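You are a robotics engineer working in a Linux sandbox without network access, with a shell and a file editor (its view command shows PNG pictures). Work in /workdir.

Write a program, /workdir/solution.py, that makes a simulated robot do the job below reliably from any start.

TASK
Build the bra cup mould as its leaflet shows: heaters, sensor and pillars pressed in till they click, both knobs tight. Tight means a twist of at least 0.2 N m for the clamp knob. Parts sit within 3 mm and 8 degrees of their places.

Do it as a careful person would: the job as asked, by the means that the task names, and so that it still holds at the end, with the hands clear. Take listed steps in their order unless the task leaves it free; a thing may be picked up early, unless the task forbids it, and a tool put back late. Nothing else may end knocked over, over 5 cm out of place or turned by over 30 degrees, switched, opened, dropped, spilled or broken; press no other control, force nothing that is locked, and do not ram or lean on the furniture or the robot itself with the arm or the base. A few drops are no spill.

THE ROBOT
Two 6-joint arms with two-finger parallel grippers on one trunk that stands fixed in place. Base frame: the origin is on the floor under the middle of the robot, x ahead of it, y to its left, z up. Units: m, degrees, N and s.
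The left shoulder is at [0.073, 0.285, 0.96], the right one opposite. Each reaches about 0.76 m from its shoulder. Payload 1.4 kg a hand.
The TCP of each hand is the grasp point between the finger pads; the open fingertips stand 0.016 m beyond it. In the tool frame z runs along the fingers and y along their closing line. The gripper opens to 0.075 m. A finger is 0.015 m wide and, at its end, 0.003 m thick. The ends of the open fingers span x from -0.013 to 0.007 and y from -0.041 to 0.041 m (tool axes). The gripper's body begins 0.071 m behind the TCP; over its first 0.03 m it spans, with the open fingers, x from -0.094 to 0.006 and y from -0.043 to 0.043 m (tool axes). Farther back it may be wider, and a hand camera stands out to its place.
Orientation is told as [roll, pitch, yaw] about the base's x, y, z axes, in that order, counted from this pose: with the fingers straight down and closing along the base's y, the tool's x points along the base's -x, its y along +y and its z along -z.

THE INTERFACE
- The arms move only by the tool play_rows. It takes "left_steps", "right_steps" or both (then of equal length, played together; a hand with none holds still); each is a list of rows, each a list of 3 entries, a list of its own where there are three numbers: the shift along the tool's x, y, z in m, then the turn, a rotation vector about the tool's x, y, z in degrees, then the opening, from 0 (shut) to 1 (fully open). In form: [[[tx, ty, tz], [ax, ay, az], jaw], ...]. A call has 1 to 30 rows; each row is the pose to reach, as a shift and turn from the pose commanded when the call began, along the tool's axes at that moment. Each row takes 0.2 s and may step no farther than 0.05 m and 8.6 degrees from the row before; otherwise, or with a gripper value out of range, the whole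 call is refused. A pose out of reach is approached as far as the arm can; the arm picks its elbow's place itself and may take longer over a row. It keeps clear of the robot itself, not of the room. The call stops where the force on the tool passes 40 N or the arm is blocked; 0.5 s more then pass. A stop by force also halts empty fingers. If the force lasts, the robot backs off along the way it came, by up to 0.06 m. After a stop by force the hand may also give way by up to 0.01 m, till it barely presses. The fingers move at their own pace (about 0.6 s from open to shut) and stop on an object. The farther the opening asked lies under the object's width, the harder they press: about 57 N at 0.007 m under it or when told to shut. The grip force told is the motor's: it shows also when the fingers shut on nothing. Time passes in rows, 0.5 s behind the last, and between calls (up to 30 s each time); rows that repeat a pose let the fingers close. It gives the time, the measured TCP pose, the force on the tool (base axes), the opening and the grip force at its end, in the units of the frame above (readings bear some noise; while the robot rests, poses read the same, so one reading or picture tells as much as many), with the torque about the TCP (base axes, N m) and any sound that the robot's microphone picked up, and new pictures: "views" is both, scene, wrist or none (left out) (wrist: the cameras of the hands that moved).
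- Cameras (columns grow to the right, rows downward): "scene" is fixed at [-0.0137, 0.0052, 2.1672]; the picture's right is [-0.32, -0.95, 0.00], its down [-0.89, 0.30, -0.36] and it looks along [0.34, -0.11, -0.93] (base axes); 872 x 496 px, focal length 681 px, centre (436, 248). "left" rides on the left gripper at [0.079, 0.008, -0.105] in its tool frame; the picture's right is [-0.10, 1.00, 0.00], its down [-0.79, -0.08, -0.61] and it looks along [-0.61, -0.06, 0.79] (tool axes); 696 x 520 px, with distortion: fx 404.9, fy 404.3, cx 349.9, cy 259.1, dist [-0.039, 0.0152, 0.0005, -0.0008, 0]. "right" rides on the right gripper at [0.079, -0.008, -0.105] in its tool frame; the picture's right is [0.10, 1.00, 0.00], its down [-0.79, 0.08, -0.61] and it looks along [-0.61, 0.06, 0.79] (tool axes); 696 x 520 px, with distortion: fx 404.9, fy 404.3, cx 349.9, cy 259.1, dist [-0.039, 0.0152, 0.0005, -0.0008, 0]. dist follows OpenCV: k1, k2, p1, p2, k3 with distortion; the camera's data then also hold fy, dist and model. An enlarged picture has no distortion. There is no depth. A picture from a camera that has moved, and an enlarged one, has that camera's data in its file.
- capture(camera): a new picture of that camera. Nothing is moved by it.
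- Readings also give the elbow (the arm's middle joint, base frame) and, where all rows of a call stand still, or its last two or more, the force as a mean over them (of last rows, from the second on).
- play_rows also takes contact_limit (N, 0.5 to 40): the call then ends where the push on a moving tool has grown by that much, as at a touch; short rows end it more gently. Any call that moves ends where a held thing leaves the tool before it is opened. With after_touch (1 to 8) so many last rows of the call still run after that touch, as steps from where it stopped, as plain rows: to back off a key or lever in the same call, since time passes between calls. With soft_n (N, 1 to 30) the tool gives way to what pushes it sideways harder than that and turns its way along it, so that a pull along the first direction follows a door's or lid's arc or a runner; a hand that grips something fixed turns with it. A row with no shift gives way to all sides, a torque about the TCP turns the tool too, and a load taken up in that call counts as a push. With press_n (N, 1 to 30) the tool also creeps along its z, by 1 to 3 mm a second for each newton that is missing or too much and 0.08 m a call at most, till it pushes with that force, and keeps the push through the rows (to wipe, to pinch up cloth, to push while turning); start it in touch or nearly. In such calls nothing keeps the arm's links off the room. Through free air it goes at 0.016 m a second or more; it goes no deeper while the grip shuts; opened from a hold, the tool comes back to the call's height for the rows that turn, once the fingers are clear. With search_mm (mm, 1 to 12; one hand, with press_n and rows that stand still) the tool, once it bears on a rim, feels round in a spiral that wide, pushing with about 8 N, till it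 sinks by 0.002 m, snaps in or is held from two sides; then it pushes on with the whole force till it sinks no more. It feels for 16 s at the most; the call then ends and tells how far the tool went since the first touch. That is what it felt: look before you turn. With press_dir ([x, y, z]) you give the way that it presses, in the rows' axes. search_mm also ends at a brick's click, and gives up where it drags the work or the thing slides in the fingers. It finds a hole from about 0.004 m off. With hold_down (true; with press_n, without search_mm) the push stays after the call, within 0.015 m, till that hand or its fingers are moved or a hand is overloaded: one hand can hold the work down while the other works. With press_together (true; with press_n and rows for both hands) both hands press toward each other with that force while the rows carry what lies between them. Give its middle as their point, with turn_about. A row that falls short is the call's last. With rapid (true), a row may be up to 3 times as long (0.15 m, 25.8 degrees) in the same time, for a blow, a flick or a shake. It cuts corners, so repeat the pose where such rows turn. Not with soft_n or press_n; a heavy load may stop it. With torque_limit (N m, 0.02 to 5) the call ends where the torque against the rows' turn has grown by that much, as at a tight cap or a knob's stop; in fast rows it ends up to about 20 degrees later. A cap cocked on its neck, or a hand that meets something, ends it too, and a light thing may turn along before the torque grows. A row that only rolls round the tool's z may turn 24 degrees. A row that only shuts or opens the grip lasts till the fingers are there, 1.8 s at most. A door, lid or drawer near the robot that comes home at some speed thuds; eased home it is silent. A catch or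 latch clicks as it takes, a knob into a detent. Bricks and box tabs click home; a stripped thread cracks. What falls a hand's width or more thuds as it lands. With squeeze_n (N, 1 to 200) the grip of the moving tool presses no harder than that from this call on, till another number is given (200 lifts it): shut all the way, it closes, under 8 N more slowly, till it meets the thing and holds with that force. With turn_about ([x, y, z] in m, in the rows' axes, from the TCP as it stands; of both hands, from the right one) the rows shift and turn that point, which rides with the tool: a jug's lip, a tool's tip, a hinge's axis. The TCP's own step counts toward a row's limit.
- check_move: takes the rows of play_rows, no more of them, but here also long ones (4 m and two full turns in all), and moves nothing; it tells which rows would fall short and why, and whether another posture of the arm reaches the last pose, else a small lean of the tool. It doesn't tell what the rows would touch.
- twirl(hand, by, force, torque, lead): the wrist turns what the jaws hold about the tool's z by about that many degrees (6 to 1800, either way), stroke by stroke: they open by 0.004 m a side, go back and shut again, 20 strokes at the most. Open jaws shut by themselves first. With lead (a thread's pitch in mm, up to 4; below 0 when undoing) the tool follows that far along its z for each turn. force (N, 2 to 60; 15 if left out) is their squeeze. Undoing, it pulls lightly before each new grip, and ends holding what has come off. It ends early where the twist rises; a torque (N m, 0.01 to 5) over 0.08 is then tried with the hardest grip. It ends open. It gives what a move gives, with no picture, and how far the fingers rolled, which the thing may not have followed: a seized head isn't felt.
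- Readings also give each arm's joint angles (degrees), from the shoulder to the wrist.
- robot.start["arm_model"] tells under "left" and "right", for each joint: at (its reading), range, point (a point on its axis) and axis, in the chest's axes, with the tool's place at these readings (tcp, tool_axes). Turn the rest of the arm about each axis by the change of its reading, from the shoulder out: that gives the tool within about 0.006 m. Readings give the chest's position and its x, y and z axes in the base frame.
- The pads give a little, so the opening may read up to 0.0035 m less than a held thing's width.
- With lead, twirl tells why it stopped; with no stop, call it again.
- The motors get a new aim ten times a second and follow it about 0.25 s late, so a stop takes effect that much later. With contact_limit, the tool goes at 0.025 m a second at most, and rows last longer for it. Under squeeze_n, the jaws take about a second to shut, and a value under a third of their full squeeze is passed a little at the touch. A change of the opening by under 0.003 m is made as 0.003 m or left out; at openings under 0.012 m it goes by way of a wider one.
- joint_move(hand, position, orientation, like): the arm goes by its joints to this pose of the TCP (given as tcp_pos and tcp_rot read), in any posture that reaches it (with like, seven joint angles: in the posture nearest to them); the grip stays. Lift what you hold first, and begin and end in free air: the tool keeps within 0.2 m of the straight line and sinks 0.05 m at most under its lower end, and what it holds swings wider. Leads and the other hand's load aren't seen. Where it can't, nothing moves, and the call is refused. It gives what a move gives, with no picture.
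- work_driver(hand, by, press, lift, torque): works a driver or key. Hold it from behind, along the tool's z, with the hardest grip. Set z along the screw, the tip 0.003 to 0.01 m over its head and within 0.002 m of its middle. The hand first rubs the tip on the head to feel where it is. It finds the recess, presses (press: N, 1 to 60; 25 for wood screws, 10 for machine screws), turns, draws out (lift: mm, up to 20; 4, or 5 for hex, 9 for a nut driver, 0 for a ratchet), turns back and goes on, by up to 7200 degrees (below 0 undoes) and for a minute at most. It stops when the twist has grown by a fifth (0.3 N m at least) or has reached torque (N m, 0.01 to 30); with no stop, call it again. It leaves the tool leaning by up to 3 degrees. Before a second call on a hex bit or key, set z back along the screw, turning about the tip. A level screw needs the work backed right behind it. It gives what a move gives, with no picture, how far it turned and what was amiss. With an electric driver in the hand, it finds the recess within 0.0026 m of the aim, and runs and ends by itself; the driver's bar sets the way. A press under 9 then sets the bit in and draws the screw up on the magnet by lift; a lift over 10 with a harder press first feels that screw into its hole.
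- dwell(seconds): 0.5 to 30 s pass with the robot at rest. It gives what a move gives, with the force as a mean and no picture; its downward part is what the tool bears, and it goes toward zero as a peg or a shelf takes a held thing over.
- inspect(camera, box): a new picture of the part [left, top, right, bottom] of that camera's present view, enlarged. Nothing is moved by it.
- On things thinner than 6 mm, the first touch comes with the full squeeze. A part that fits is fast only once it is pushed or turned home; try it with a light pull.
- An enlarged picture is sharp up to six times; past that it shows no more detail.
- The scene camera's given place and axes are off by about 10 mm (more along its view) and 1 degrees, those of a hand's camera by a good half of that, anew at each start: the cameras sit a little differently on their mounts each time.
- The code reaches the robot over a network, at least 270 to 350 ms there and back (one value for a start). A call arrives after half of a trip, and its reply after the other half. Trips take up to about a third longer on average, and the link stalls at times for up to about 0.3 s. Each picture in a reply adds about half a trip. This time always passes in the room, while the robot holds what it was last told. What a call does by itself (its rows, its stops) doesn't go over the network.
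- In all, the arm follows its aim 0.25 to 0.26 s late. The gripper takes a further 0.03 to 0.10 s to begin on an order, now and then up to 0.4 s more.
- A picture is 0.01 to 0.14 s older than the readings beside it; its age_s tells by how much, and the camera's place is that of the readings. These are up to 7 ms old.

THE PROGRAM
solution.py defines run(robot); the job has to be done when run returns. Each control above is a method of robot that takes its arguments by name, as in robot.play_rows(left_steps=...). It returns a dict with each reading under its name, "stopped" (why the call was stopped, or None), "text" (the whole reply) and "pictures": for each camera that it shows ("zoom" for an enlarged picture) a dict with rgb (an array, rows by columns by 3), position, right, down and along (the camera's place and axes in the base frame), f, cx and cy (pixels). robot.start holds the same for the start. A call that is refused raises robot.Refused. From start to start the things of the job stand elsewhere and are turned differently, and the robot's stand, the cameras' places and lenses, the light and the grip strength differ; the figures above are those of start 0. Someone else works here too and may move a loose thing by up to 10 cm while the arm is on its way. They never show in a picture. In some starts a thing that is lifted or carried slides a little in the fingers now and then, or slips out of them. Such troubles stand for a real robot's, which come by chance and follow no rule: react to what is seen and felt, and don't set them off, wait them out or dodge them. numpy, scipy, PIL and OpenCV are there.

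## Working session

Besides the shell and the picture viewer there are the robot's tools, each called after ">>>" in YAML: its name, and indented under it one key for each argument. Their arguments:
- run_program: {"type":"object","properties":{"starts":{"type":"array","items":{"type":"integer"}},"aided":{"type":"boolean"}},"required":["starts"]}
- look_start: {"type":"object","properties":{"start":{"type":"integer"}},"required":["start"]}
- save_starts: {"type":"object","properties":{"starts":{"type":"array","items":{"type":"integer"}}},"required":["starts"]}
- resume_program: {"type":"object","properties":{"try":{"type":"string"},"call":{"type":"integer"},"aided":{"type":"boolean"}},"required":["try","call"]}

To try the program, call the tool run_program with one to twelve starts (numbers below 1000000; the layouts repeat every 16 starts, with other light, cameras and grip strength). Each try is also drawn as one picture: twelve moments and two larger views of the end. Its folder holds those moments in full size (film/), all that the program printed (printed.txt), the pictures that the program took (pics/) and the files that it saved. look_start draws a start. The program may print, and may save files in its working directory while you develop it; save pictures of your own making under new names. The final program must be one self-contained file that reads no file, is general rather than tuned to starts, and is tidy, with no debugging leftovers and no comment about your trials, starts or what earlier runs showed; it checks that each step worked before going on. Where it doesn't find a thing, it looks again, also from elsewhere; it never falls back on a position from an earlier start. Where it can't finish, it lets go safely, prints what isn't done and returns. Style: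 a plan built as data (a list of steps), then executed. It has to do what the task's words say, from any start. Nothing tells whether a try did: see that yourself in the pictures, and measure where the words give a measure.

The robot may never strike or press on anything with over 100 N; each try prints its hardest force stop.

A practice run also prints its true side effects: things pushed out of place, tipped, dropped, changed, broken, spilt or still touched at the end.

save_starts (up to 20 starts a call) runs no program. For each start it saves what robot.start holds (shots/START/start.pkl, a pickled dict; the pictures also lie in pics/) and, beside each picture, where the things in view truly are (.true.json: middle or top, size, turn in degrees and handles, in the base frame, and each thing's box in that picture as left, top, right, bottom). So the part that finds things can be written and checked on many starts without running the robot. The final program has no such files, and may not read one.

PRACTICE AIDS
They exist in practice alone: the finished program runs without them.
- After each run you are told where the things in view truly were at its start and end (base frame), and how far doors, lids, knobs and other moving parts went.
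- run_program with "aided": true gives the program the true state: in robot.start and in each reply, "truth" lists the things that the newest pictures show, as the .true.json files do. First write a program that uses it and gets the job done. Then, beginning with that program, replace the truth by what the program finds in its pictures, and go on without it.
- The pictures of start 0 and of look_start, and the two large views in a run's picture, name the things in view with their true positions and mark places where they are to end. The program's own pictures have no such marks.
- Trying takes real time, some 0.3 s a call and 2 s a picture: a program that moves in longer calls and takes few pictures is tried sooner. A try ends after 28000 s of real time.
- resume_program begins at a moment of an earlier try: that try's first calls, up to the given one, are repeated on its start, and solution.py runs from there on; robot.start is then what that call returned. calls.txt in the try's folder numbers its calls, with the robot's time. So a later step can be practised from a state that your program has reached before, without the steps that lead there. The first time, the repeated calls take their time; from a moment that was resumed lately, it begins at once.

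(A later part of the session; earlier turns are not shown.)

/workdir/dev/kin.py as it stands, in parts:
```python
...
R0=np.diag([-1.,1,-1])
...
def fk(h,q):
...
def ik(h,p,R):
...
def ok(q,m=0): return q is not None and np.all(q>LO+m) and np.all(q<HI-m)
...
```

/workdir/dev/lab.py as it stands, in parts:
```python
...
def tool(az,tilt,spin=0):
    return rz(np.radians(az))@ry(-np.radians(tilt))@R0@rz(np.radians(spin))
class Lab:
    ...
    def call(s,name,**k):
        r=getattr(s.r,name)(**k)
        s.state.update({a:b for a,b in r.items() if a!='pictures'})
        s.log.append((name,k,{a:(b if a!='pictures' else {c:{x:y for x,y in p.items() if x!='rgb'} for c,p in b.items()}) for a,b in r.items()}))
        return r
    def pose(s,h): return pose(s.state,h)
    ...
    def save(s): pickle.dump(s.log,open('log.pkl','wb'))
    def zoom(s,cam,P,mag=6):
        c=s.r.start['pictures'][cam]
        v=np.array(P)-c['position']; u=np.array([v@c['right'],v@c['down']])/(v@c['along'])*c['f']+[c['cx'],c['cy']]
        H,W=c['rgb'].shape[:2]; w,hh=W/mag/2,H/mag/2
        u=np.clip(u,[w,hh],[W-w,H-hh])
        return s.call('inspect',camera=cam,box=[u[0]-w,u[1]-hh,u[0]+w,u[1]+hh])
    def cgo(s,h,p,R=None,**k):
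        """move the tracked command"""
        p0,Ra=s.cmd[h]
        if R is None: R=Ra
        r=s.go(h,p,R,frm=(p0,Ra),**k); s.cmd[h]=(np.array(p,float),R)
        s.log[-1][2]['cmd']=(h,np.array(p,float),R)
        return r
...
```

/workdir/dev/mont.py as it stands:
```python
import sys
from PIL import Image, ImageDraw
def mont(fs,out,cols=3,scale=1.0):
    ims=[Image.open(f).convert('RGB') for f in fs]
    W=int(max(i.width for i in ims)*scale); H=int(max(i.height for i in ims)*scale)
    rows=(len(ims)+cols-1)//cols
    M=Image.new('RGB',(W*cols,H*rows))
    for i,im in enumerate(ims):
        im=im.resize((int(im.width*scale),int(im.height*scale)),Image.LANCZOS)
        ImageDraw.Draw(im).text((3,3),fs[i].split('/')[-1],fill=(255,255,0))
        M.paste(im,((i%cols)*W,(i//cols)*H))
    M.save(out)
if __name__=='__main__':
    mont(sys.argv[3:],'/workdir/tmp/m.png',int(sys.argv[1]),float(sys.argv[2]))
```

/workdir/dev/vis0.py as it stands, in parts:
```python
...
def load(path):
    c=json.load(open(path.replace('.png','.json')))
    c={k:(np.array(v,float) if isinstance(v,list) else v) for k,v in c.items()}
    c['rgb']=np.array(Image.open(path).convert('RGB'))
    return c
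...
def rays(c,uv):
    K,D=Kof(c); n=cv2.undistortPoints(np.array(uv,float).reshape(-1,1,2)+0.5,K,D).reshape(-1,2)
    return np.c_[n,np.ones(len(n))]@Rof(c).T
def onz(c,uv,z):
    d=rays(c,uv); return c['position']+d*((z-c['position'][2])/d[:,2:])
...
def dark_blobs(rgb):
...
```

```bash
cd /workdir
cat > solution.py <<'E'
import sys,os
sys.path.insert(0,'/workdir/dev')
from lab import *
def run(robot):
    L=Lab(robot)
    L.cgo('left',[0.25,0.35,1.0],tool(0,0))
    az=-32
    def probe(P,R,z0):
        P=np.array(P+[0.]); 
        for z in (0.93,0.74):
            q=ik('right',P+[0,0,z],R)
            if not ok(q): print('no ik',z,None if q is None else np.degrees(q)); return
        p,R1=L.cmd['right']
        L.cgo('right',[p[0],p[1],0.95],R1)
        L.cgo('right',P+[0,0,0.93],R,jaw=0.3)
        L.cgo('right',P+[0,0,z0],R)
        n=0
        for z in np.arange(z0-0.008,0.70,-0.008):
            r=L.cgo('right',P+[0,0,z],R,hold=2)
            if r['right_wrist_force'][2]>4: n+=1
            if n>=2: break
        L.zoom('scene',P+[-0.05,0.03,0.8],4)
        print('---')
    probe([0.42,-0.55],tool(az,0),0.79)
    for t in (30,45,55,70): probe([0.50,-0.60],tool(az,t),0.78+max(0,t-45)*0.002)
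    for t in (30,45,60): probe([0.42,-0.60],tool(az-85,t,180),0.78+max(0,t-30)*0.002)
    for t in (45,60,75): probe([0.50,-0.60],tool(az,t,90),0.78+max(0,t-55)*0.002)
    p,R1=L.cmd['right']
    L.cgo('right',[p[0],p[1],0.95],R1)
    L.save()
E
```

```text
(no output)
```

>>> run_program:
  starts: [11]
  aided: true

```text
start 11: the program ran to its end; ended at 185 s after 127 calls; force stops 0; side effects: none; picture: runs/006_start11/film.png
truly, at the start (base frame, m): die spring middle [0.359, -0.219, 0.763], turned -40.0 degrees; die spring middle [0.264, -0.188, 0.763], turned 155.0 degrees; die spring middle [0.354, -0.049, 0.763], turned 101.0 degrees; die spring middle [0.685, -0.268, 0.763], turned 27.0 degrees; cup die middle [0.33, 0.476, 0.769], turned -172.0 degrees; cup die middle [0.32, 0.063, 0.768], turned -117.0 degrees; clamp frame middle [0.526, 0.367, 0.766], turned -95.0 degrees; guide pillar middle [0.58, -0.185, 0.787], turned -90.0 degrees; guide pillar middle [0.58, -0.235, 0.787], turned -90.0 degrees; guide pillar middle [0.58, -0.285, 0.787], turned -90.0 degrees; guide pillar middle [0.58, -0.335, 0.787], turned -90.0 degrees; heater cartridge middle [0.443, -0.387, 0.748], turned 126.0 degrees; heater cartridge middle [0.421, -0.243, 0.748], turned 40.0 degrees; heater cartridge middle [0.51, -0.422, 0.748], turned -87.0 degrees; heater cartridge middle [0.653, -0.209, 0.748], turned 176.0 degrees; heat sensor middle [0.305, -0.272, 0.746], turned 9.0 degrees
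truly, at the end (base frame, m): die spring middle [0.359, -0.219, 0.763], turned -40.0 degrees; die spring middle [0.264, -0.188, 0.763], turned 155.0 degrees; die spring middle [0.354, -0.049, 0.763], turned 101.0 degrees; die spring middle [0.685, -0.268, 0.763], turned 27.0 degrees; cup die middle [0.33, 0.476, 0.769], turned -172.0 degrees; cup die middle [0.32, 0.063, 0.768], turned -117.0 degrees; clamp frame middle [0.526, 0.367, 0.766], turned -95.0 degrees; guide pillar middle [0.58, -0.185, 0.787], turned -90.0 degrees; guide pillar middle [0.58, -0.235, 0.787], turned -90.0 degrees; guide pillar middle [0.58, -0.285, 0.787], turned -90.0 degrees; guide pillar middle [0.58, -0.335, 0.787], turned -90.0 degrees; heater cartridge middle [0.443, -0.387, 0.748], turned 126.0 degrees; heater cartridge middle [0.421, -0.243, 0.748], turned 40.0 degrees; heater cartridge middle [0.51, -0.422, 0.748], turned -87.0 degrees; heater cartridge middle [0.653, -0.209, 0.748], turned 176.0 degrees; heat sensor middle [0.305, -0.272, 0.746], turned 9.0 degrees
8.5] F [-1.6, 0.9, -0.5] w 0.0221 None
right t145.4 err [-29.3  36.7 195. ] [ 22.3 -72.6 -98.5] F [-3.1, 0.7, 0.4] w 0.0221 None
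right t146.9 err [-23.7  32.4 199.6] [ 22.4 -72.6 -98.4] F [-2.1, -0.4, 0.0] w 0.0221 None
right t148.4 err [-17.5  27.1 204.9] [ 22.5 -72.7 -98.5] F [-2.6, 0.0, 0.2] w 0.0221 None
right t149.8 err [-12.6  22.6 209. ] [ 22.5 -72.6 -98.4] F [-2.2, 0.8, -0.7] w 0.0221 None
right t151.3 err [ -7.   18.  213.6] [ 22.5 -72.6 -98.4] F [-3.5, 0.3, 0.5] w 0.0221 None
right t152.7 err [ -0.4  13.5 219.2] [ 22.7 -73.  -98.4] F [-2.9, 0.7, -0.4] w 0.0221 None
right t154.2 err [  6.2   8.8 222.8] [ 22.9 -73.  -98.4] F [-3.0, 0.3, 0.1] w 0.0221 None
right t155.7 err [ 12.2   4.2 227.5] [ 23.1 -73.2 -98.3] F [-3.5, 0.2, 0.4] w 0.0221 None
---
right t158.5 err [-151.6  133.5   73.8] [ 21.4 -73.  -97.3] F [1.5, -0.6, 0.0] w 0.0221 None
right t159.6 err [-152.6  132.9   93. ] [ 35.7 -70.3 -87.4] F [0.3, 0.9, -0.7] w 0.0221 None
right t161.1 err [-61.4  94.9 169. ] [ 36.7 -70.5 -88.3] F [-3.1, -0.5, 0.3] w 0.0221 None
right t162.5 err [-54.8  92.6 172.9] [ 36.9 -70.3 -88.3] F [-2.4, -0.3, -0.2] w 0.0221 None
right t163.9 err [-47.3  89.3 178.9] [ 37.  -70.6 -88.3] F [-1.8, -0.2, -0.3] w 0.0221 None
right t165.4 err [-40.4  85.5 184. ] [ 37.1 -70.7 -88.4] F [-2.3, 0.2, 0.0] w 0.0221 None
right t166.8 err [-32.8  83.4 188.8] [ 37.5 -70.9 -88.2] F [-3.1, 0.5, 0.0] w 0.0221 None
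right t168.3 err [-26.8  80.1 195. ] [ 37.5 -71.  -88.2] F [-2.8, 0.3, 0.8] w 0.0221 None
right t169.7 err [-19.4  77.  199.6] [ 37.6 -71.  -88.3] F [-3.0, -1.1, -0.3] w 0.0221 None
right t171.2 err [-12.9  74.5 204.6] [ 37.6 -70.9 -88.2] F [-2.7, 0.9, -1.1] w 0.0221 None
right t172.6 err [ -6.1  70.5 210.1] [ 37.5 -71.  -88.2] F [-3.3, 0.0, 0.1] w 0.0221 None
right t174.1 err [  1.1  68.2 215.9] [ 37.5 -71.  -88.2] F [-3.1, -0.1, 0.6] w 0.0221 None
right t175.5 err [  7.2  63.9 220.9] [ 37.5 -71.  -88.2] F [-3.5, 0.1, -0.4] w 0.0221 None
right t177.0 err [ 13.7  60.9 226.4] [ 37.7 -70.8 -87.8] F [-2.5, 1.1, 0.8] w 0.0221 None
right t178.1 err [ 13.7  60.8 234.4] [ 37.7 -70.8 -87.8] F [-2.2, -0.6, 0.4] w 0.0221 None
right t179.5 err [ 21.2  57.  234.9] [ 37.6 -70.3 -87.5] F [1.1, 0.6, 0.7] w 0.0221 None
right t180.9 err [ 26.6  53.2 245.3] [ 38.2 -70.9 -87.3] F [-3.1, 0.0, -0.3] w 0.0221 None
right t182.0 err [ 26.6  53.1 253.3] [ 38.2 -70.9 -87.3] F [-2.6, -0.2, 0.5] w 0.0221 None
---
right t184.8 err [-187.8  141.5   81.9] [ 36.8 -70.5 -86.4] F [1.6, 0.0, 0.1] w 0.0221 None
```

```bash
cd /workdir; cat > tmp/t.py <<'E'
import sys; sys.path.insert(0,'dev')
from lab import *
np.set_printoptions(precision=1,suppress=True,linewidth=200)
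for i,(n,k,r) in enumerate(pickle.load(open('runs/006_start11/log.pkl','rb'))):
    if n=='inspect': print('--'); continue
    if 'cmd' in r and r['cmd'][0]=='right' and i<78:
        h,p,R=r['cmd']; pm,Rm=pose(r,h)
        ex=[l for l in r['text'].split('\n') if not l.startswith(('left','right','chest','time'))]
        if r['right_wrist_force'][2]>2 or ex or np.linalg.norm(p-pm)>0.015: print(i,'zc %.0f'%(p[2]*1000),pm*1000,'up in tool',(Rm[2]*100).round(1),'Fz',r['right_wrist_force'][2],ex)
E
python3 tmp/t.py;  python3 dev/mont.py 3 0.7 $(ls runs/006_start11/pics/*.png | grep -v 000_ | head -6)
```

```text
8 zc 740 [ 502.2 -602.5  757.3] up in tool [-51.2  -0.7 -85.9] Fz 4.5 []
9 zc 732 [ 502.2 -602.5  756.8] up in tool [-51.2  -0.7 -85.9] Fz 8.6 []
--
17 zc 748 [ 500.2 -600.   756.3] up in tool [-70.5  -1.  -71. ] Fz 5.0 []
18 zc 740 [ 500.3 -599.8  755.8] up in tool [-70.5  -1.  -71. ] Fz 8.1 []
--
29 zc 744 [ 501.6 -600.3  754.4] up in tool [-82.4  -0.7 -56.6] Fz 5.0 []
30 zc 736 [ 501.3 -600.3  753.7] up in tool [-82.4  -0.7 -56.6] Fz 12.5 []
--
39 zc 790 [ 499.2 -600.   793.8] up in tool [-93.9  -1.  -34.4] Fz 2.8 []
40 zc 782 [ 499.2 -600.1  793.5] up in tool [-93.9  -1.  -34.4] Fz 10.5 []
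41 zc 774 [ 499.2 -600.2  792.5] up in tool [-93.9  -1.  -34.4] Fz 20.6 []
--
49 zc 748 [ 419.7 -600.4  756.6] up in tool [ 49.5  -0.8 -86.9] Fz 3.6 []
50 zc 740 [ 419.2 -601.3  756. ] up in tool [ 50.9  -0.6 -86.1] Fz 4.1 []
51 zc 732 [ 418.9 -601.1  755.2] up in tool [ 53.1   0.1 -84.7] Fz 7.8 []
--
58 zc 786 [ 420.7 -599.9  790.1] up in tool [ 69.6  -0.5 -71.8] Fz 2.3 []
61 zc 762 [ 419.3 -599.   767.6] up in tool [ 69.7   0.3 -71.7] Fz 2.7 []
62 zc 754 [ 419.8 -599.6  767.1] up in tool [ 69.8   0.6 -71.6] Fz 6.2 []
63 zc 746 [ 419.9 -600.1  767. ] up in tool [ 70.3   1.  -71.1] Fz 8.5 []
--
74 zc 784 [ 418.5 -600.4  793. ] up in tool [ 85.9   0.4 -51.2] Fz 3.3 []
75 zc 776 [ 420.2 -600.9  793.4] up in tool [ 86.5   1.  -50.1] Fz 6.0 []
76 zc 768 [ 422.1 -601.7  794.9] up in tool [ 87.7   1.5 -48. ] Fz 9.1 []
--
--
--
--
```

View /workdir/tmp/m.png

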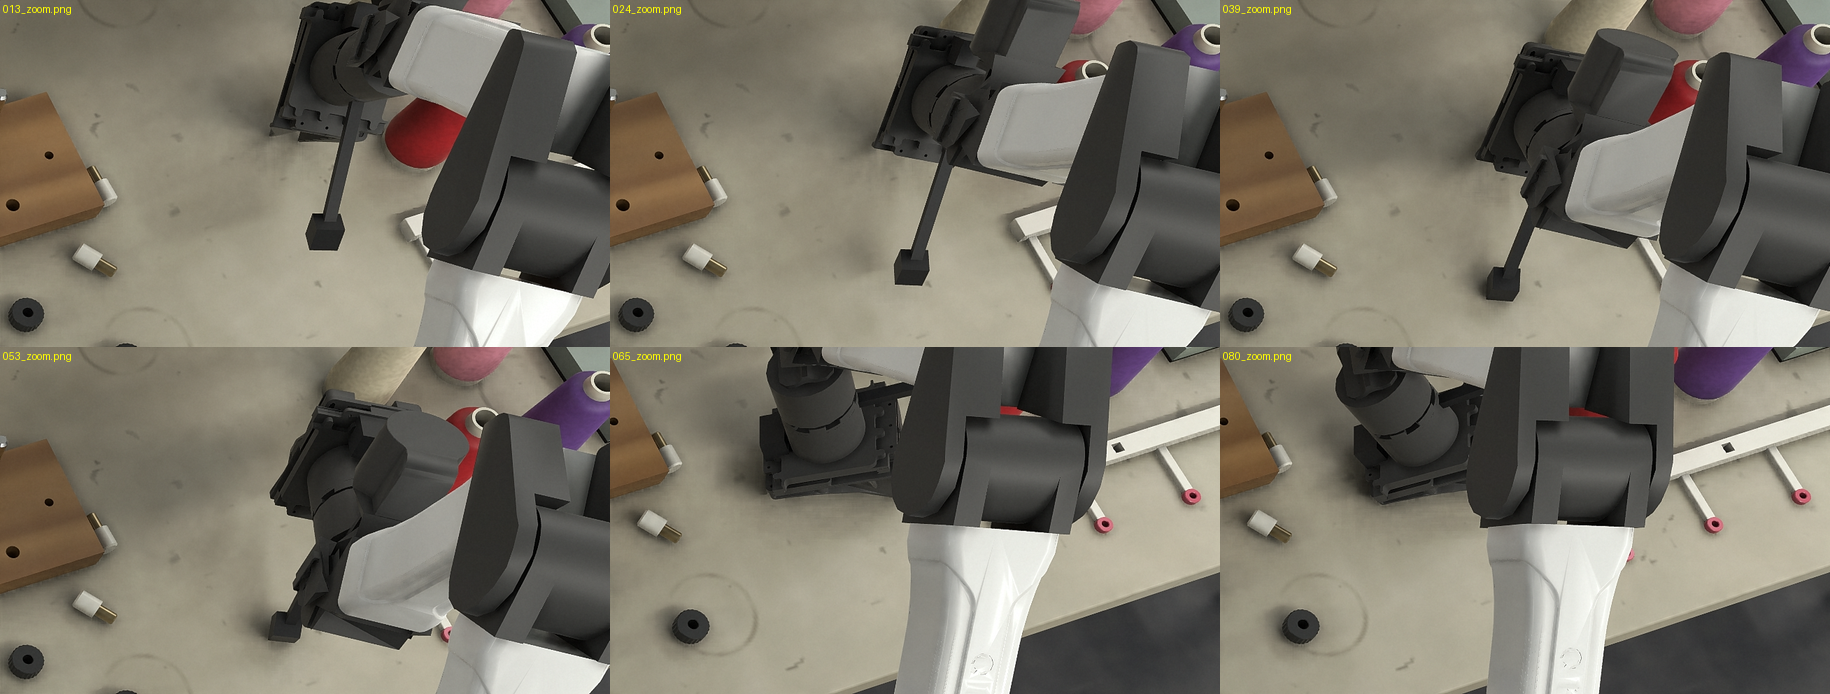

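```bash
cd /workdir
cat >> dev/lab.py <<'E'
def euler(R): return list(Ro.from_matrix(R@R0).as_euler('xyz',degrees=True))
def sync(s,h):
    p,R=s.pose(h)
    s.call('joint_move',hand=h,position=list(p),orientation=euler(R))
    s.cmd[h]=(p,R)
def qpath(s,h,qs,jaw=None,hold=0,**k):
    """play joint-space command points"""
    if jaw is not None: s.jaw[h]=jaw
    qs=list(qs)+[qs[-1]]*hold
    while qs:
        part,qs=qs[:30],qs[30:]
        p0,Ra=s.cmd[h]; rows=[]
        for q in part:
            p,R=fk(h,q); rows.append([list(Ra.T@(p-p0)),list(np.degrees(Ro.from_matrix(Ra.T@R).as_rotvec())),s.jaw[h]])
        r=s.call('play_rows',**{h+'_steps':rows},**(k if not qs else {}))
        s.cmd[h]=(p,R); s.log[-1][2]['cmd']=(h,p,R)
    return r
def qgo(s,h,q,step=0.04,astep=7.5,**k):
    q0=ik(h,*s.cmd[h]); n=1
    while True:
        qs=[q0+(q-q0)*i/n for i in range(n+1)]; P=[fk(h,x) for x in qs]
        if all(np.linalg.norm(a[0]-b[0])<step and np.degrees(Ro.from_matrix(a[1].T@b[1]).magnitude())<astep for a,b in zip(P,P[1:])): break
        n+=1
    return s.qpath(h,qs[1:],**k)
Lab.sync=sync; Lab.qpath=qpath; Lab.qgo=qgo
CAM={'left':(np.array([0.0793,0.008,-0.1042]),np.array([-0.6093,-0.0596,0.7907])),'right':(np.array([0.0791,-0.0078,-0.1052]),np.array([-0.6092,0.0596,0.7908]))}
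def lowest(h,q):
    p,R=fk(h,q)
    pts=np.array([[0.007,0.04,0.016],[0.007,-0.04,0.016],[-0.013,0.04,0.016],[-0.013,-0.04,0.016],[-0.094,0.06,-0.071],[-0.094,-0.06,-0.071],[0.1,0,-0.105],[0.09,0,-0.13]])
    return p+pts@R.T
E
cat > solution.py <<'E'
import sys,os
sys.path.insert(0,'/workdir/dev')
from lab import *
def run(robot):
    t0=time.time()
    L=Lab(robot)
    rng=np.random.default_rng(1)
    C=np.array([0.435,-0.08,0.76])
    L.sync('left'); L.sync('right')
    park={'left':ik('left',np.array([0.25,0.42,1.02]),tool(0,0)),'right':ik('right',np.array([0.25,-0.5,1.02]),tool(0,0))}
    L.qgo('left',park['left']); L.qgo('right',park['right'])
    L.zoom('scene',C,4)
    for h in ('right','left'):
        n=0
        while n<(36 if h=='right' else 20):
            R=tool(rng.uniform(-180,180),rng.uniform(0,45),rng.uniform(-180,180))
            aim=C+[rng.uniform(-.03,.03),rng.uniform(-.05,.05),0]
            d=R@(CAM[h][1]+[0.2,0,0.15]); d/=np.linalg.norm(d)
            if d[2]>-0.5: continue
            p=aim-d*rng.uniform(0.22,0.33)-R@CAM[h][0]
            q=ik(h,p,R)
            if not ok(q,0.1) or q[2]<0.6: continue
            q0=ik(h,*L.cmd[h])
            P=np.concatenate([lowest(h,q0+(q-q0)*t) for t in np.linspace(0,1,15)])
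            if P[:,2].min()<0.855 or (P[:,0]-0.53-(P[:,2]-0.74)*0.5).max()>0 or P[:,0].min()<0.17: continue
            L.qgo(h,q,views='wrist',hold=1); n+=1
        q0=ik(h,*L.cmd[h]); 
        L.cgo(h,L.cmd[h][0]+[0,0,0.03]); L.qgo(h,park[h])
    L.save()
    print('real',time.time()-t0)
E
```

```text
(no output)
```

>>> run_program:
  starts: [13,29,45]
  aided: true

```text
start 13: the simulator could not run this start; take another

start 29: the simulator could not run this start; take another

start 45: the simulator could not run this start; take another
```

```bash
ls /workdir/runs
```

```text
002_start0
003_start13
004_start13
005_start13
006_start11
007_start13
007_start29
007_start45
```

```bash
cd /workdir; for d in runs/007_*; do echo == $d; ls -la --time-style=full-iso $d | head; ls $d/pics | wc -l; tail -3 $d/calls.txt 2>/dev/null; tail -3 $d/printed.txt 2>/dev/null; done; ps aux --sort=-%cpu | head -8
```

```text
== runs/007_start13
total 20
drwxr-xr-x  4 agent agent 4096 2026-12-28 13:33:34.488218621 +0000 .
drwxr-xr-x 10 agent agent 4096 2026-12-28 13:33:34.164218609 +0000 ..
drwxr-xr-x  2 agent agent 4096 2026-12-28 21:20:14.449241997 +0000 .link
drwxr-xr-x  2 agent agent 4096 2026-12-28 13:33:41.556573297 +0000 pics
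-rw-r--r--  1 agent agent    0 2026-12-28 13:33:34.445297251 +0000 printed.txt
-rw-r--r--  1 agent agent 1298 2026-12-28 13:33:34.169549357 +0000 solution.py
8
== runs/007_start29
total 20
drwxr-xr-x  4 agent agent 4096 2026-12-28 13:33:34.344218616 +0000 .
drwxr-xr-x 10 agent agent 4096 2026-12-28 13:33:34.164218609 +0000 ..
drwxr-xr-x  2 agent agent 4096 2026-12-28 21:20:14.305241992 +0000 .link
drwxr-xr-x  2 agent agent 4096 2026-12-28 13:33:42.296406543 +0000 pics
-rw-r--r--  1 agent agent    0 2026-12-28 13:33:34.305398269 +0000 printed.txt
-rw-r--r--  1 agent agent 1298 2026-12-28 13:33:34.031878466 +0000 solution.py
8
== runs/007_start45
total 20
drwxr-xr-x  4 agent agent 4096 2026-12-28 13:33:34.200218610 +0000 .
drwxr-xr-x 10 agent agent 4096 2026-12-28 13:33:34.164218609 +0000 ..
drwxr-xr-x  2 agent agent 4096 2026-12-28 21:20:14.173241987 +0000 .link
drwxr-xr-x  2 agent agent 4096 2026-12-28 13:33:42.276218906 +0000 pics
-rw-r--r--  1 agent agent    0 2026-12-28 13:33:34.163367688 +0000 printed.txt
-rw-r--r--  1 agent agent 1298 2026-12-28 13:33:33.836286007 +0000 solution.py
8
USER       PID %CPU %MEM    VSZ   RSS TTY      STAT START   TIME COMMAND
root         1  0.2  0.3  64696 12804 ?        S<Ll 13:07   1:02 /process_api --firecracker-init --addr 0.0.0.0:2024 --max-ws-buffer-size 32768 --block-local-connections --log-vsock-port 5002 --control-vsock-port 5001 --listen-vsock-port 2024 --tcp-readiness-only --auth-required
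root      1303  0.0  0.0      0     0 ?        I    13:31   0:01 [kworker/0:2-virtio_vsock]
root      1379  0.0  0.0      0     0 ?        I    21:20   0:00 [kworker/1:2-events]
root       713  0.0  0.0      0     0 ?        I    13:13   0:01 [kworker/1:0-mm_percpu_wq]
root        15  0.0  0.0      0     0 ?        I    13:07   0:00 [rcu_preempt]
root        41  0.0  0.0      0     0 ?        S    13:07   0:00 [kcompactd0]
```

```bash
cd /workdir
cat >> dev/lab.py <<'E'
def watchdog(seconds):
    import threading,sys,signal
    def bark():
        time.sleep(seconds); print('WATCHDOG',flush=True); os.kill(os.getpid(),signal.SIGINT); time.sleep(10); os._exit(3)
    threading.Thread(target=bark,daemon=True).start()
class Fake:
    """kinematic stand-in for dry runs"""
    class Refused(Exception): pass
    def __init__(s,n):
        s.start=pickle.load(open(f'/workdir/shots/{n%16}/start.pkl','rb')); s.st=dict(s.start); s.n=0
    def _set(s,h,p,R):
        q=ik(h,p,R); assert ok(q),('out of reach',h,p)
        s.st[h+'_tcp_pos']=list(p); s.st[h+'_tcp_rot']=euler(R); s.st[h+'_joint angles']=list(np.insert(np.degrees(q),2,0))
    def play_rows(s,left_steps=None,right_steps=None,**k):
        s.n+=1
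        for h,rows in (('left',left_steps),('right',right_steps)):
            if not rows: continue
            assert len(rows)<=30
            p,R=pose(s.st,h); a=(np.zeros(3),Ro.identity())
            for d,w,j in rows:
                b=(np.array(d),Ro.from_rotvec(w,degrees=True))
                assert np.linalg.norm(a[0]-b[0])<=0.05 and np.degrees((a[1].inv()*b[1]).magnitude())<=8.6; a=b
                s._set(h,p+R@b[0],R@b[1].as_matrix())
        return dict(s.st)
    def joint_move(s,hand,position,orientation,**k):
        s._set(hand,np.array(position),Ro.from_euler('xyz',orientation,degrees=True).as_matrix()@R0); return dict(s.st)
    def __getattr__(s,name): return lambda **k: dict(s.st)
E
cat > dev/dry.py <<'E'
import sys,os; sys.path[:0]=['/workdir','/workdir/dev']
import lab,solution
os.chdir('/workdir/tmp'); f=lab.Fake(int(sys.argv[1])); solution.run(f); print('dry ok, calls',f.n)
E
python3 - <<'E'
import sys; sys.path.insert(0,'/workdir/dev')
from lab import *
print('min x of hand at the park pose:',lowest('right',ik('right',np.array([0.25,-0.5,1.02]),tool(0,0)))[:,0].min(),'(loop demanded >= 0.17)')
E
cat > solution.py <<'E'
import sys,os
sys.path.insert(0,'/workdir/dev')
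from lab import *
def run(robot):
    watchdog(600)
    t0=time.time()
    L=Lab(robot)
    rng=np.random.default_rng(1)
    C=np.array([0.435,-0.08,0.76])
    L.sync('left'); L.sync('right')
    park={'left':ik('left',np.array([0.28,0.42,1.0]),tool(0,0)),'right':ik('right',np.array([0.28,-0.5,1.0]),tool(0,0))}
    L.qgo('left',park['left']); L.qgo('right',park['right'])
    L.zoom('scene',C,4)
    for h in ('right','left'):
        n=0
        for it in range(20000):
            if n>=(36 if h=='right' else 20): break
            R=tool(rng.uniform(-180,180),rng.uniform(0,45),rng.uniform(-180,180))
            aim=C+[rng.uniform(-.03,.03),rng.uniform(-.05,.05),0]
            d=R@(CAM[h][1]+[0.2,0,0.15]); d/=np.linalg.norm(d)
            if d[2]>-0.5: continue
            p=aim-d*rng.uniform(0.22,0.33)-R@CAM[h][0]
            q=ik(h,p,R)
            if not ok(q,0.1) or q[2]<0.6: continue
            q0=ik(h,*L.cmd[h])
            P=np.concatenate([lowest(h,q0+(q-q0)*t) for t in np.linspace(0,1,15)])
            if P[:,2].min()<0.855 or (P[:,0]-0.53-(P[:,2]-0.74)*0.5).max()>0 or P[:,0].min()<0.17: continue
            L.qgo(h,q,views='wrist',hold=1); n+=1
        print(h,n,it)
        L.cgo(h,L.cmd[h][0]+[0,0,0.03]); L.qgo(h,park[h])
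    L.save()
    print('real',time.time()-t0)
E
timeout 100 python3 dev/dry.py 13
```

```text
min x of hand at the park pose: 0.1499999999999999 (loop demanded >= 0.17)
right 36 195
right t0.0 err [0. 0. 0.] [-0.  0. -0.] F [-1.0, 0.2, -0.4] w 0.075 None
left 20 383
left t0.0 err [-0. -0. -0.] [-0.  0.  0.] F [-0.2, -0.7, -0.3] w 0.075 None
real 0.5668139457702637
dry ok, calls 62
```

>>> run_program:
  starts: [13,29,45]
  aided: true

```text
start 13: the program ran to its end; ended at 216 s after 65 calls; force stops 0; side effects: none; picture: runs/008_start13/film.png
truly, at the start (base frame, m): die spring middle [0.342, -0.397, 0.763], turned -179.0 degrees; die spring middle [0.613, -0.398, 0.763], turned 108.0 degrees; die spring middle [0.263, -0.427, 0.763], turned -54.0 degrees; die spring middle [0.378, -0.316, 0.763], turned 125.0 degrees; cup die middle [0.254, 0.343, 0.771], turned 87.0 degrees; cup die middle [0.267, 0.024, 0.768], turned -114.0 degrees; clamp frame middle [0.474, 0.259, 0.766], turned -94.0 degrees; guide pillar middle [0.524, -0.282, 0.787], turned -90.0 degrees; guide pillar middle [0.524, -0.332, 0.787], turned -90.0 degrees; guide pillar middle [0.524, -0.382, 0.787], turned -90.0 degrees; guide pillar middle [0.525, -0.432, 0.787], turned -90.0 degrees; heater cartridge middle [0.343, -0.444, 0.748], turned -104.0 degrees; heater cartridge middle [0.309, -0.107, 0.748], turned -39.0 degrees; heater cartridge middle [0.51, -0.56, 0.748], turned 134.0 degrees; heater cartridge middle [0.324, -0.243, 0.748], turned 158.0 degrees; heat sensor middle [0.676, -0.402, 0.746], turned -30.0 degrees
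truly, at the end (base frame, m): die spring middle [0.342, -0.397, 0.763], turned -179.0 degrees; die spring middle [0.613, -0.398, 0.763], turned 108.0 degrees; die spring middle [0.263, -0.427, 0.763], turned -54.0 degrees; die spring middle [0.378, -0.316, 0.763], turned 125.0 degrees; cup die middle [0.254, 0.343, 0.771], turned 87.0 degrees; cup die middle [0.267, 0.024, 0.768], turned -114.0 degrees; clamp frame middle [0.474, 0.259, 0.766], turned -94.0 degrees; guide pillar middle [0.524, -0.282, 0.787], turned -90.0 degrees; guide pillar middle [0.524, -0.332, 0.787], turned -90.0 degrees; guide pillar middle [0.524, -0.382, 0.787], turned -90.0 degrees; guide pillar middle [0.525, -0.432, 0.787], turned -90.0 degrees; heater cartridge middle [0.343, -0.444, 0.748], turned -104.0 degrees; heater cartridge middle [0.309, -0.107, 0.748], turned -39.0 degrees; heater cartridge middle [0.51, -0.56, 0.748], turned 134.0 degrees; heater cartridge middle [0.324, -0.243, 0.748], turned 158.0 degrees; heat sensor middle [0.676, -0.402, 0.746], turned -30.0 degrees
right 36 195
right t132.5 err [-1.3817 -1.7933 -9.6015] [-0.1  0.8 -0.5] F [-3.2, -2.8, -1.0] w 0.075 None
left 20 383
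left t211.8 err [ -1.6455   0.9225 -12.7565] [ 1.2  0.8 -0.5] F [0.3, 0.3, -1.1] w 0.075 None
real 176.53829836845398

start 29: the program ran to its end; ended at 214 s after 65 calls; force stops 0; side effects: none; picture: runs/008_start29/film.png
truly, at the start (base frame, m): die spring middle [0.342, -0.397, 0.763], turned -179.0 degrees; die spring middle [0.613, -0.398, 0.763], turned 108.0 degrees; die spring middle [0.263, -0.427, 0.763], turned -54.0 degrees; die spring middle [0.378, -0.316, 0.763], turned 125.0 degrees; cup die middle [0.254, 0.343, 0.771], turned 87.0 degrees; cup die middle [0.267, 0.024, 0.768], turned -114.0 degrees; clamp frame middle [0.474, 0.259, 0.766], turned -94.0 degrees; guide pillar middle [0.524, -0.282, 0.787], turned -90.0 degrees; guide pillar middle [0.524, -0.332, 0.787], turned -90.0 degrees; guide pillar middle [0.524, -0.382, 0.787], turned -90.0 degrees; guide pillar middle [0.525, -0.432, 0.787], turned -90.0 degrees; heater cartridge middle [0.343, -0.444, 0.748], turned -104.0 degrees; heater cartridge middle [0.309, -0.107, 0.748], turned -39.0 degrees; heater cartridge middle [0.51, -0.56, 0.748], turned 134.0 degrees; heater cartridge middle [0.324, -0.243, 0.748], turned 158.0 degrees; heat sensor middle [0.676, -0.402, 0.746], turned -30.0 degrees
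truly, at the end (base frame, m): die spring middle [0.342, -0.397, 0.763], turned -179.0 degrees; die spring middle [0.613, -0.398, 0.763], turned 108.0 degrees; die spring middle [0.263, -0.427, 0.763], turned -54.0 degrees; die spring middle [0.378, -0.316, 0.763], turned 125.0 degrees; cup die middle [0.254, 0.343, 0.771], turned 87.0 degrees; cup die middle [0.267, 0.024, 0.768], turned -114.0 degrees; clamp frame middle [0.474, 0.259, 0.766], turned -94.0 degrees; guide pillar middle [0.524, -0.282, 0.787], turned -90.0 degrees; guide pillar middle [0.524, -0.332, 0.787], turned -90.0 degrees; guide pillar middle [0.524, -0.382, 0.787], turned -90.0 degrees; guide pillar middle [0.525, -0.432, 0.787], turned -90.0 degrees; heater cartridge middle [0.343, -0.444, 0.748], turned -104.0 degrees; heater cartridge middle [0.309, -0.107, 0.748], turned -39.0 degrees; heater cartridge middle [0.51, -0.56, 0.748], turned 134.0 degrees; heater cartridge middle [0.324, -0.243, 0.748], turned 158.0 degrees; heat sensor middle [0.676, -0.402, 0.746], turned -30.0 degrees
right 36 195
right t131.5 err [-1.5817 -2.1933 -6.2015] [ 0.3  0.8 -0.6] F [-0.1, -0.8, -0.2] w 0.075 None
left 20 383
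left t210.2 err [ -3.1455   1.4225 -12.2565] [ 1.1  0.5 -0.5] F [0.2, -0.8, -0.7] w 0.075 None
real 172.85736751556396

start 45: the program ran to its end; ended at 220 s after 65 calls; force stops 0; side effects: none; picture: runs/008_start45/film.png
truly, at the start (base frame, m): die spring middle [0.342, -0.397, 0.763], turned -179.0 degrees; die spring middle [0.613, -0.398, 0.763], turned 108.0 degrees; die spring middle [0.263, -0.427, 0.763], turned -54.0 degrees; die spring middle [0.378, -0.316, 0.763], turned 125.0 degrees; cup die middle [0.254, 0.343, 0.771], turned 87.0 degrees; cup die middle [0.267, 0.024, 0.768], turned -114.0 degrees; clamp frame middle [0.474, 0.259, 0.766], turned -94.0 degrees; guide pillar middle [0.524, -0.282, 0.787], turned -90.0 degrees; guide pillar middle [0.524, -0.332, 0.787], turned -90.0 degrees; guide pillar middle [0.524, -0.382, 0.787], turned -90.0 degrees; guide pillar middle [0.525, -0.432, 0.787], turned -90.0 degrees; heater cartridge middle [0.343, -0.444, 0.748], turned -104.0 degrees; heater cartridge middle [0.309, -0.107, 0.748], turned -39.0 degrees; heater cartridge middle [0.51, -0.56, 0.748], turned 134.0 degrees; heater cartridge middle [0.324, -0.243, 0.748], turned 158.0 degrees; heat sensor middle [0.676, -0.402, 0.746], turned -30.0 degrees
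truly, at the end (base frame, m): die spring middle [0.342, -0.397, 0.763], turned -179.0 degrees; die spring middle [0.613, -0.398, 0.763], turned 108.0 degrees; die spring middle [0.263, -0.427, 0.763], turned -54.0 degrees; die spring middle [0.378, -0.316, 0.763], turned 125.0 degrees; cup die middle [0.254, 0.343, 0.771], turned 87.0 degrees; cup die middle [0.267, 0.024, 0.768], turned -114.0 degrees; clamp frame middle [0.474, 0.259, 0.766], turned -94.0 degrees; guide pillar middle [0.524, -0.282, 0.787], turned -90.0 degrees; guide pillar middle [0.524, -0.332, 0.787], turned -90.0 degrees; guide pillar middle [0.524, -0.382, 0.787], turned -90.0 degrees; guide pillar middle [0.525, -0.432, 0.787], turned -90.0 degrees; heater cartridge middle [0.343, -0.444, 0.748], turned -104.0 degrees; heater cartridge middle [0.309, -0.107, 0.748], turned -39.0 degrees; heater cartridge middle [0.51, -0.56, 0.748], turned 134.0 degrees; heater cartridge middle [0.324, -0.243, 0.748], turned 158.0 degrees; heat sensor middle [0.676, -0.402, 0.746], turned -30.0 degrees
right 36 195
right t135.5 err [ 0.3183 -2.1933 -3.2015] [ 0.4  0.4 -0.6] F [-2.0, -2.5, -1.5] w 0.075 None
left 20 383
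left t215.8 err [-2.2455  2.5225 -9.9565] [ 0.9  0.5 -0.3] F [-0.7, -1.0, -1.4] w 0.075 None
real 177.7491192817688
```

```bash
ls /workdir/runs
```

```text
002_start0
003_start13
004_start13
005_start13
006_start11
007_start13
007_start29
007_start45
008_start13
008_start29
008_start45
```

```bash
cd /workdir
cat > dev/calib.py <<'E'
import sys; sys.path.insert(0,'/workdir/dev')
from lab import *
from vis0 import *
import glob, itertools
from scipy.optimize import least_squares
def holes(g=(62,122,66,64,64,-30)):
    H=[(a*g[0],b*g[1],12) for a in(-1,1) for b in(-1,1)]+[(a*g[2],b*g[3],10) for a in(-1,1) for b in(-1,1)]+[(0,g[4],30),(0,-g[4],30),(g[5],0,6)]
    return np.array(H)/1000
H=holes(); ZT=0.761
def sub(c,b):
    g=cv2.GaussianBlur(c['rgb'].astype(np.float32).mean(2),(0,0),0.6)
    e=cv2.fitEllipse(b[4]); t=np.linspace(0,2*np.pi,24,endpoint=False); a=np.radians(e[2]); M=np.array([[np.cos(a),-np.sin(a)],[np.sin(a),np.cos(a)]])
    P=np.c_[np.cos(t)*e[1][0]/2,np.sin(t)*e[1][1]/2]@M.T+e[0]; N=np.c_[np.cos(t)/e[1][0],np.sin(t)/e[1][1]]@M.T; N/=np.linalg.norm(N,axis=1)[:,None]
    s=np.arange(-2.5,3.51,0.25); X=(P[:,None]+N[:,None]*s[None,:,None]).astype(np.float32)
    v=cv2.remap(g,X[...,0],X[...,1],cv2.INTER_CUBIC); d=np.maximum(np.diff(v,axis=1),0)**3
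    o=(d*((s[1:]+s[:-1])/2)).sum(1)/(d.sum(1)+1e-6)
    return P+N*o[:,None]
def match(c,C0,tol=0.006):
    B=dark_blobs(c['rgb']); P=[];D=[];K=[]
    for b in B:
        q=onz(c,b[4],ZT)[:,:2]; (x,y),(a,bb),_=cv2.fitEllipse((q*1000).astype(np.float32))
        if 4<a<40 and bb<1.5*a: P.append(complex(x,y)/1000); D.append((a+bb)/2000); K.append(b)
    P=np.array(P); D=np.array(D); M=H[:,0]+1j*H[:,1]; best=(0,)
    for i,j in itertools.combinations(range(len(P)),2):
        for a,b in itertools.permutations(range(11),2):
            s=(P[i]-P[j])/(M[a]-M[b]); t=P[i]-s*M[a]
            if abs(s-1)>0.2 or abs(t-C0)>0.05: continue
            d=np.abs(P[:,None]-(s*M+t))+(np.abs(np.log(D[:,None]/H[:,2]))>0.35)
            k=d.argmin(1); e=d.min(1); sc=np.maximum(0,1-(e/0.012)**2).sum()
            if sc>best[0]: best=(sc,[(n,k[n]) for n in range(len(P)) if e[n]<0.01])
    return [(sub(c,K[n]),k) for n,k in best[1]] if best[0] else []
def resid(c,x,M,Hh=H,dr=0):
    Rw=Ro.from_rotvec(x[3:]).as_matrix(); out=[]
    for pts,k in M:
        d=rays(c,pts)@Rw.T; o=c['position']+x[:3]; t=(ZT-o[2])/d[:,2]; q=o+d*t[:,None]
        out.append((np.hypot(q[:,0]-Hh[k,0],q[:,1]-Hh[k,1])-Hh[k,2]/2)/t*c['f']-dr)
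    return np.concatenate(out)
if __name__=='__main__':
  for run in sys.argv[1:]:
    log=pickle.load(open(run+'/log.pkl','rb')); rs=[r for n,k,r in log if r.get('pictures')]
    fs=[f for f in sorted(glob.glob(run+'/pics/*.png')) if '/000_' not in f]; assert len(fs)==len(rs)
    out=[]
    for f,r in zip(fs,rs):
        c=load(f); M=match(c,0.435-0.08j)
        if len(M)<5: continue
        s=least_squares(lambda x:resid(c,x,M),[-0.435,0.08,0,0,0,0],loss='soft_l1',f_scale=0.3,x_scale=[1,1,1,4,4,4])
        del c['rgb']
        out.append(dict(f=f,r=r,c=c,M=M,x=s.x,rms=np.median(np.abs(s.fun))))
    print(run,len(out),np.round([o['rms'] for o in out],2))
    pickle.dump(out,open(run+'/pnp.pkl','wb'))
E
timeout 500 python3 dev/calib.py runs/008_start13 runs/008_start29 runs/008_start45
```

```text
runs/008_start13 56 [0.15 0.15 0.09 0.15 0.14 0.16 0.18 0.13 0.14 0.11 0.11 0.12 0.12 0.13 0.14 0.14 0.13 0.16 0.13 0.08 0.18 0.14 0.11 0.14 0.11 0.14 0.11 0.1  0.17 0.12 0.09 0.09 0.07 0.14 0.1  0.12 0.14 0.17 0.2
 0.12 0.18 0.2  0.17 0.15 0.16 0.21 0.16 0.13 0.14 0.11 0.16 0.21 0.2  0.18 0.15 0.17]
runs/008_start29 55 [0.14 0.07 0.13 0.14 0.17 0.15 0.13 0.13 0.13 0.1  0.12 0.12 0.13 0.15 0.14 0.14 0.18 0.13 0.09 0.14 0.17 0.11 0.15 0.1  0.16 0.11 0.1  0.17 0.11 0.11 0.1  0.07 0.12 0.1  0.13 0.18 0.2  0.21 0.16
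 0.22 0.24 0.18 0.16 0.18 0.24 0.21 0.17 0.15 0.13 0.24 0.23 0.2  0.17 0.21 0.2 ]
runs/008_start45 56 [0.37 0.17 0.08 0.1  0.12 0.14 0.13 0.11 0.1  0.1  0.09 0.11 0.12 0.11 0.13 0.14 0.11 0.16 0.11 0.1  0.13 0.12 0.14 0.11 0.08 0.12 0.09 0.1  0.15 0.1  0.09 0.08 0.09 0.1  0.09 0.08 0.13 0.12 0.13
 0.09 0.09 0.17 0.12 0.16 0.11 0.11 0.15 0.1  0.12 0.1  0.11 0.16 0.13 0.11 0.11 0.09]
```

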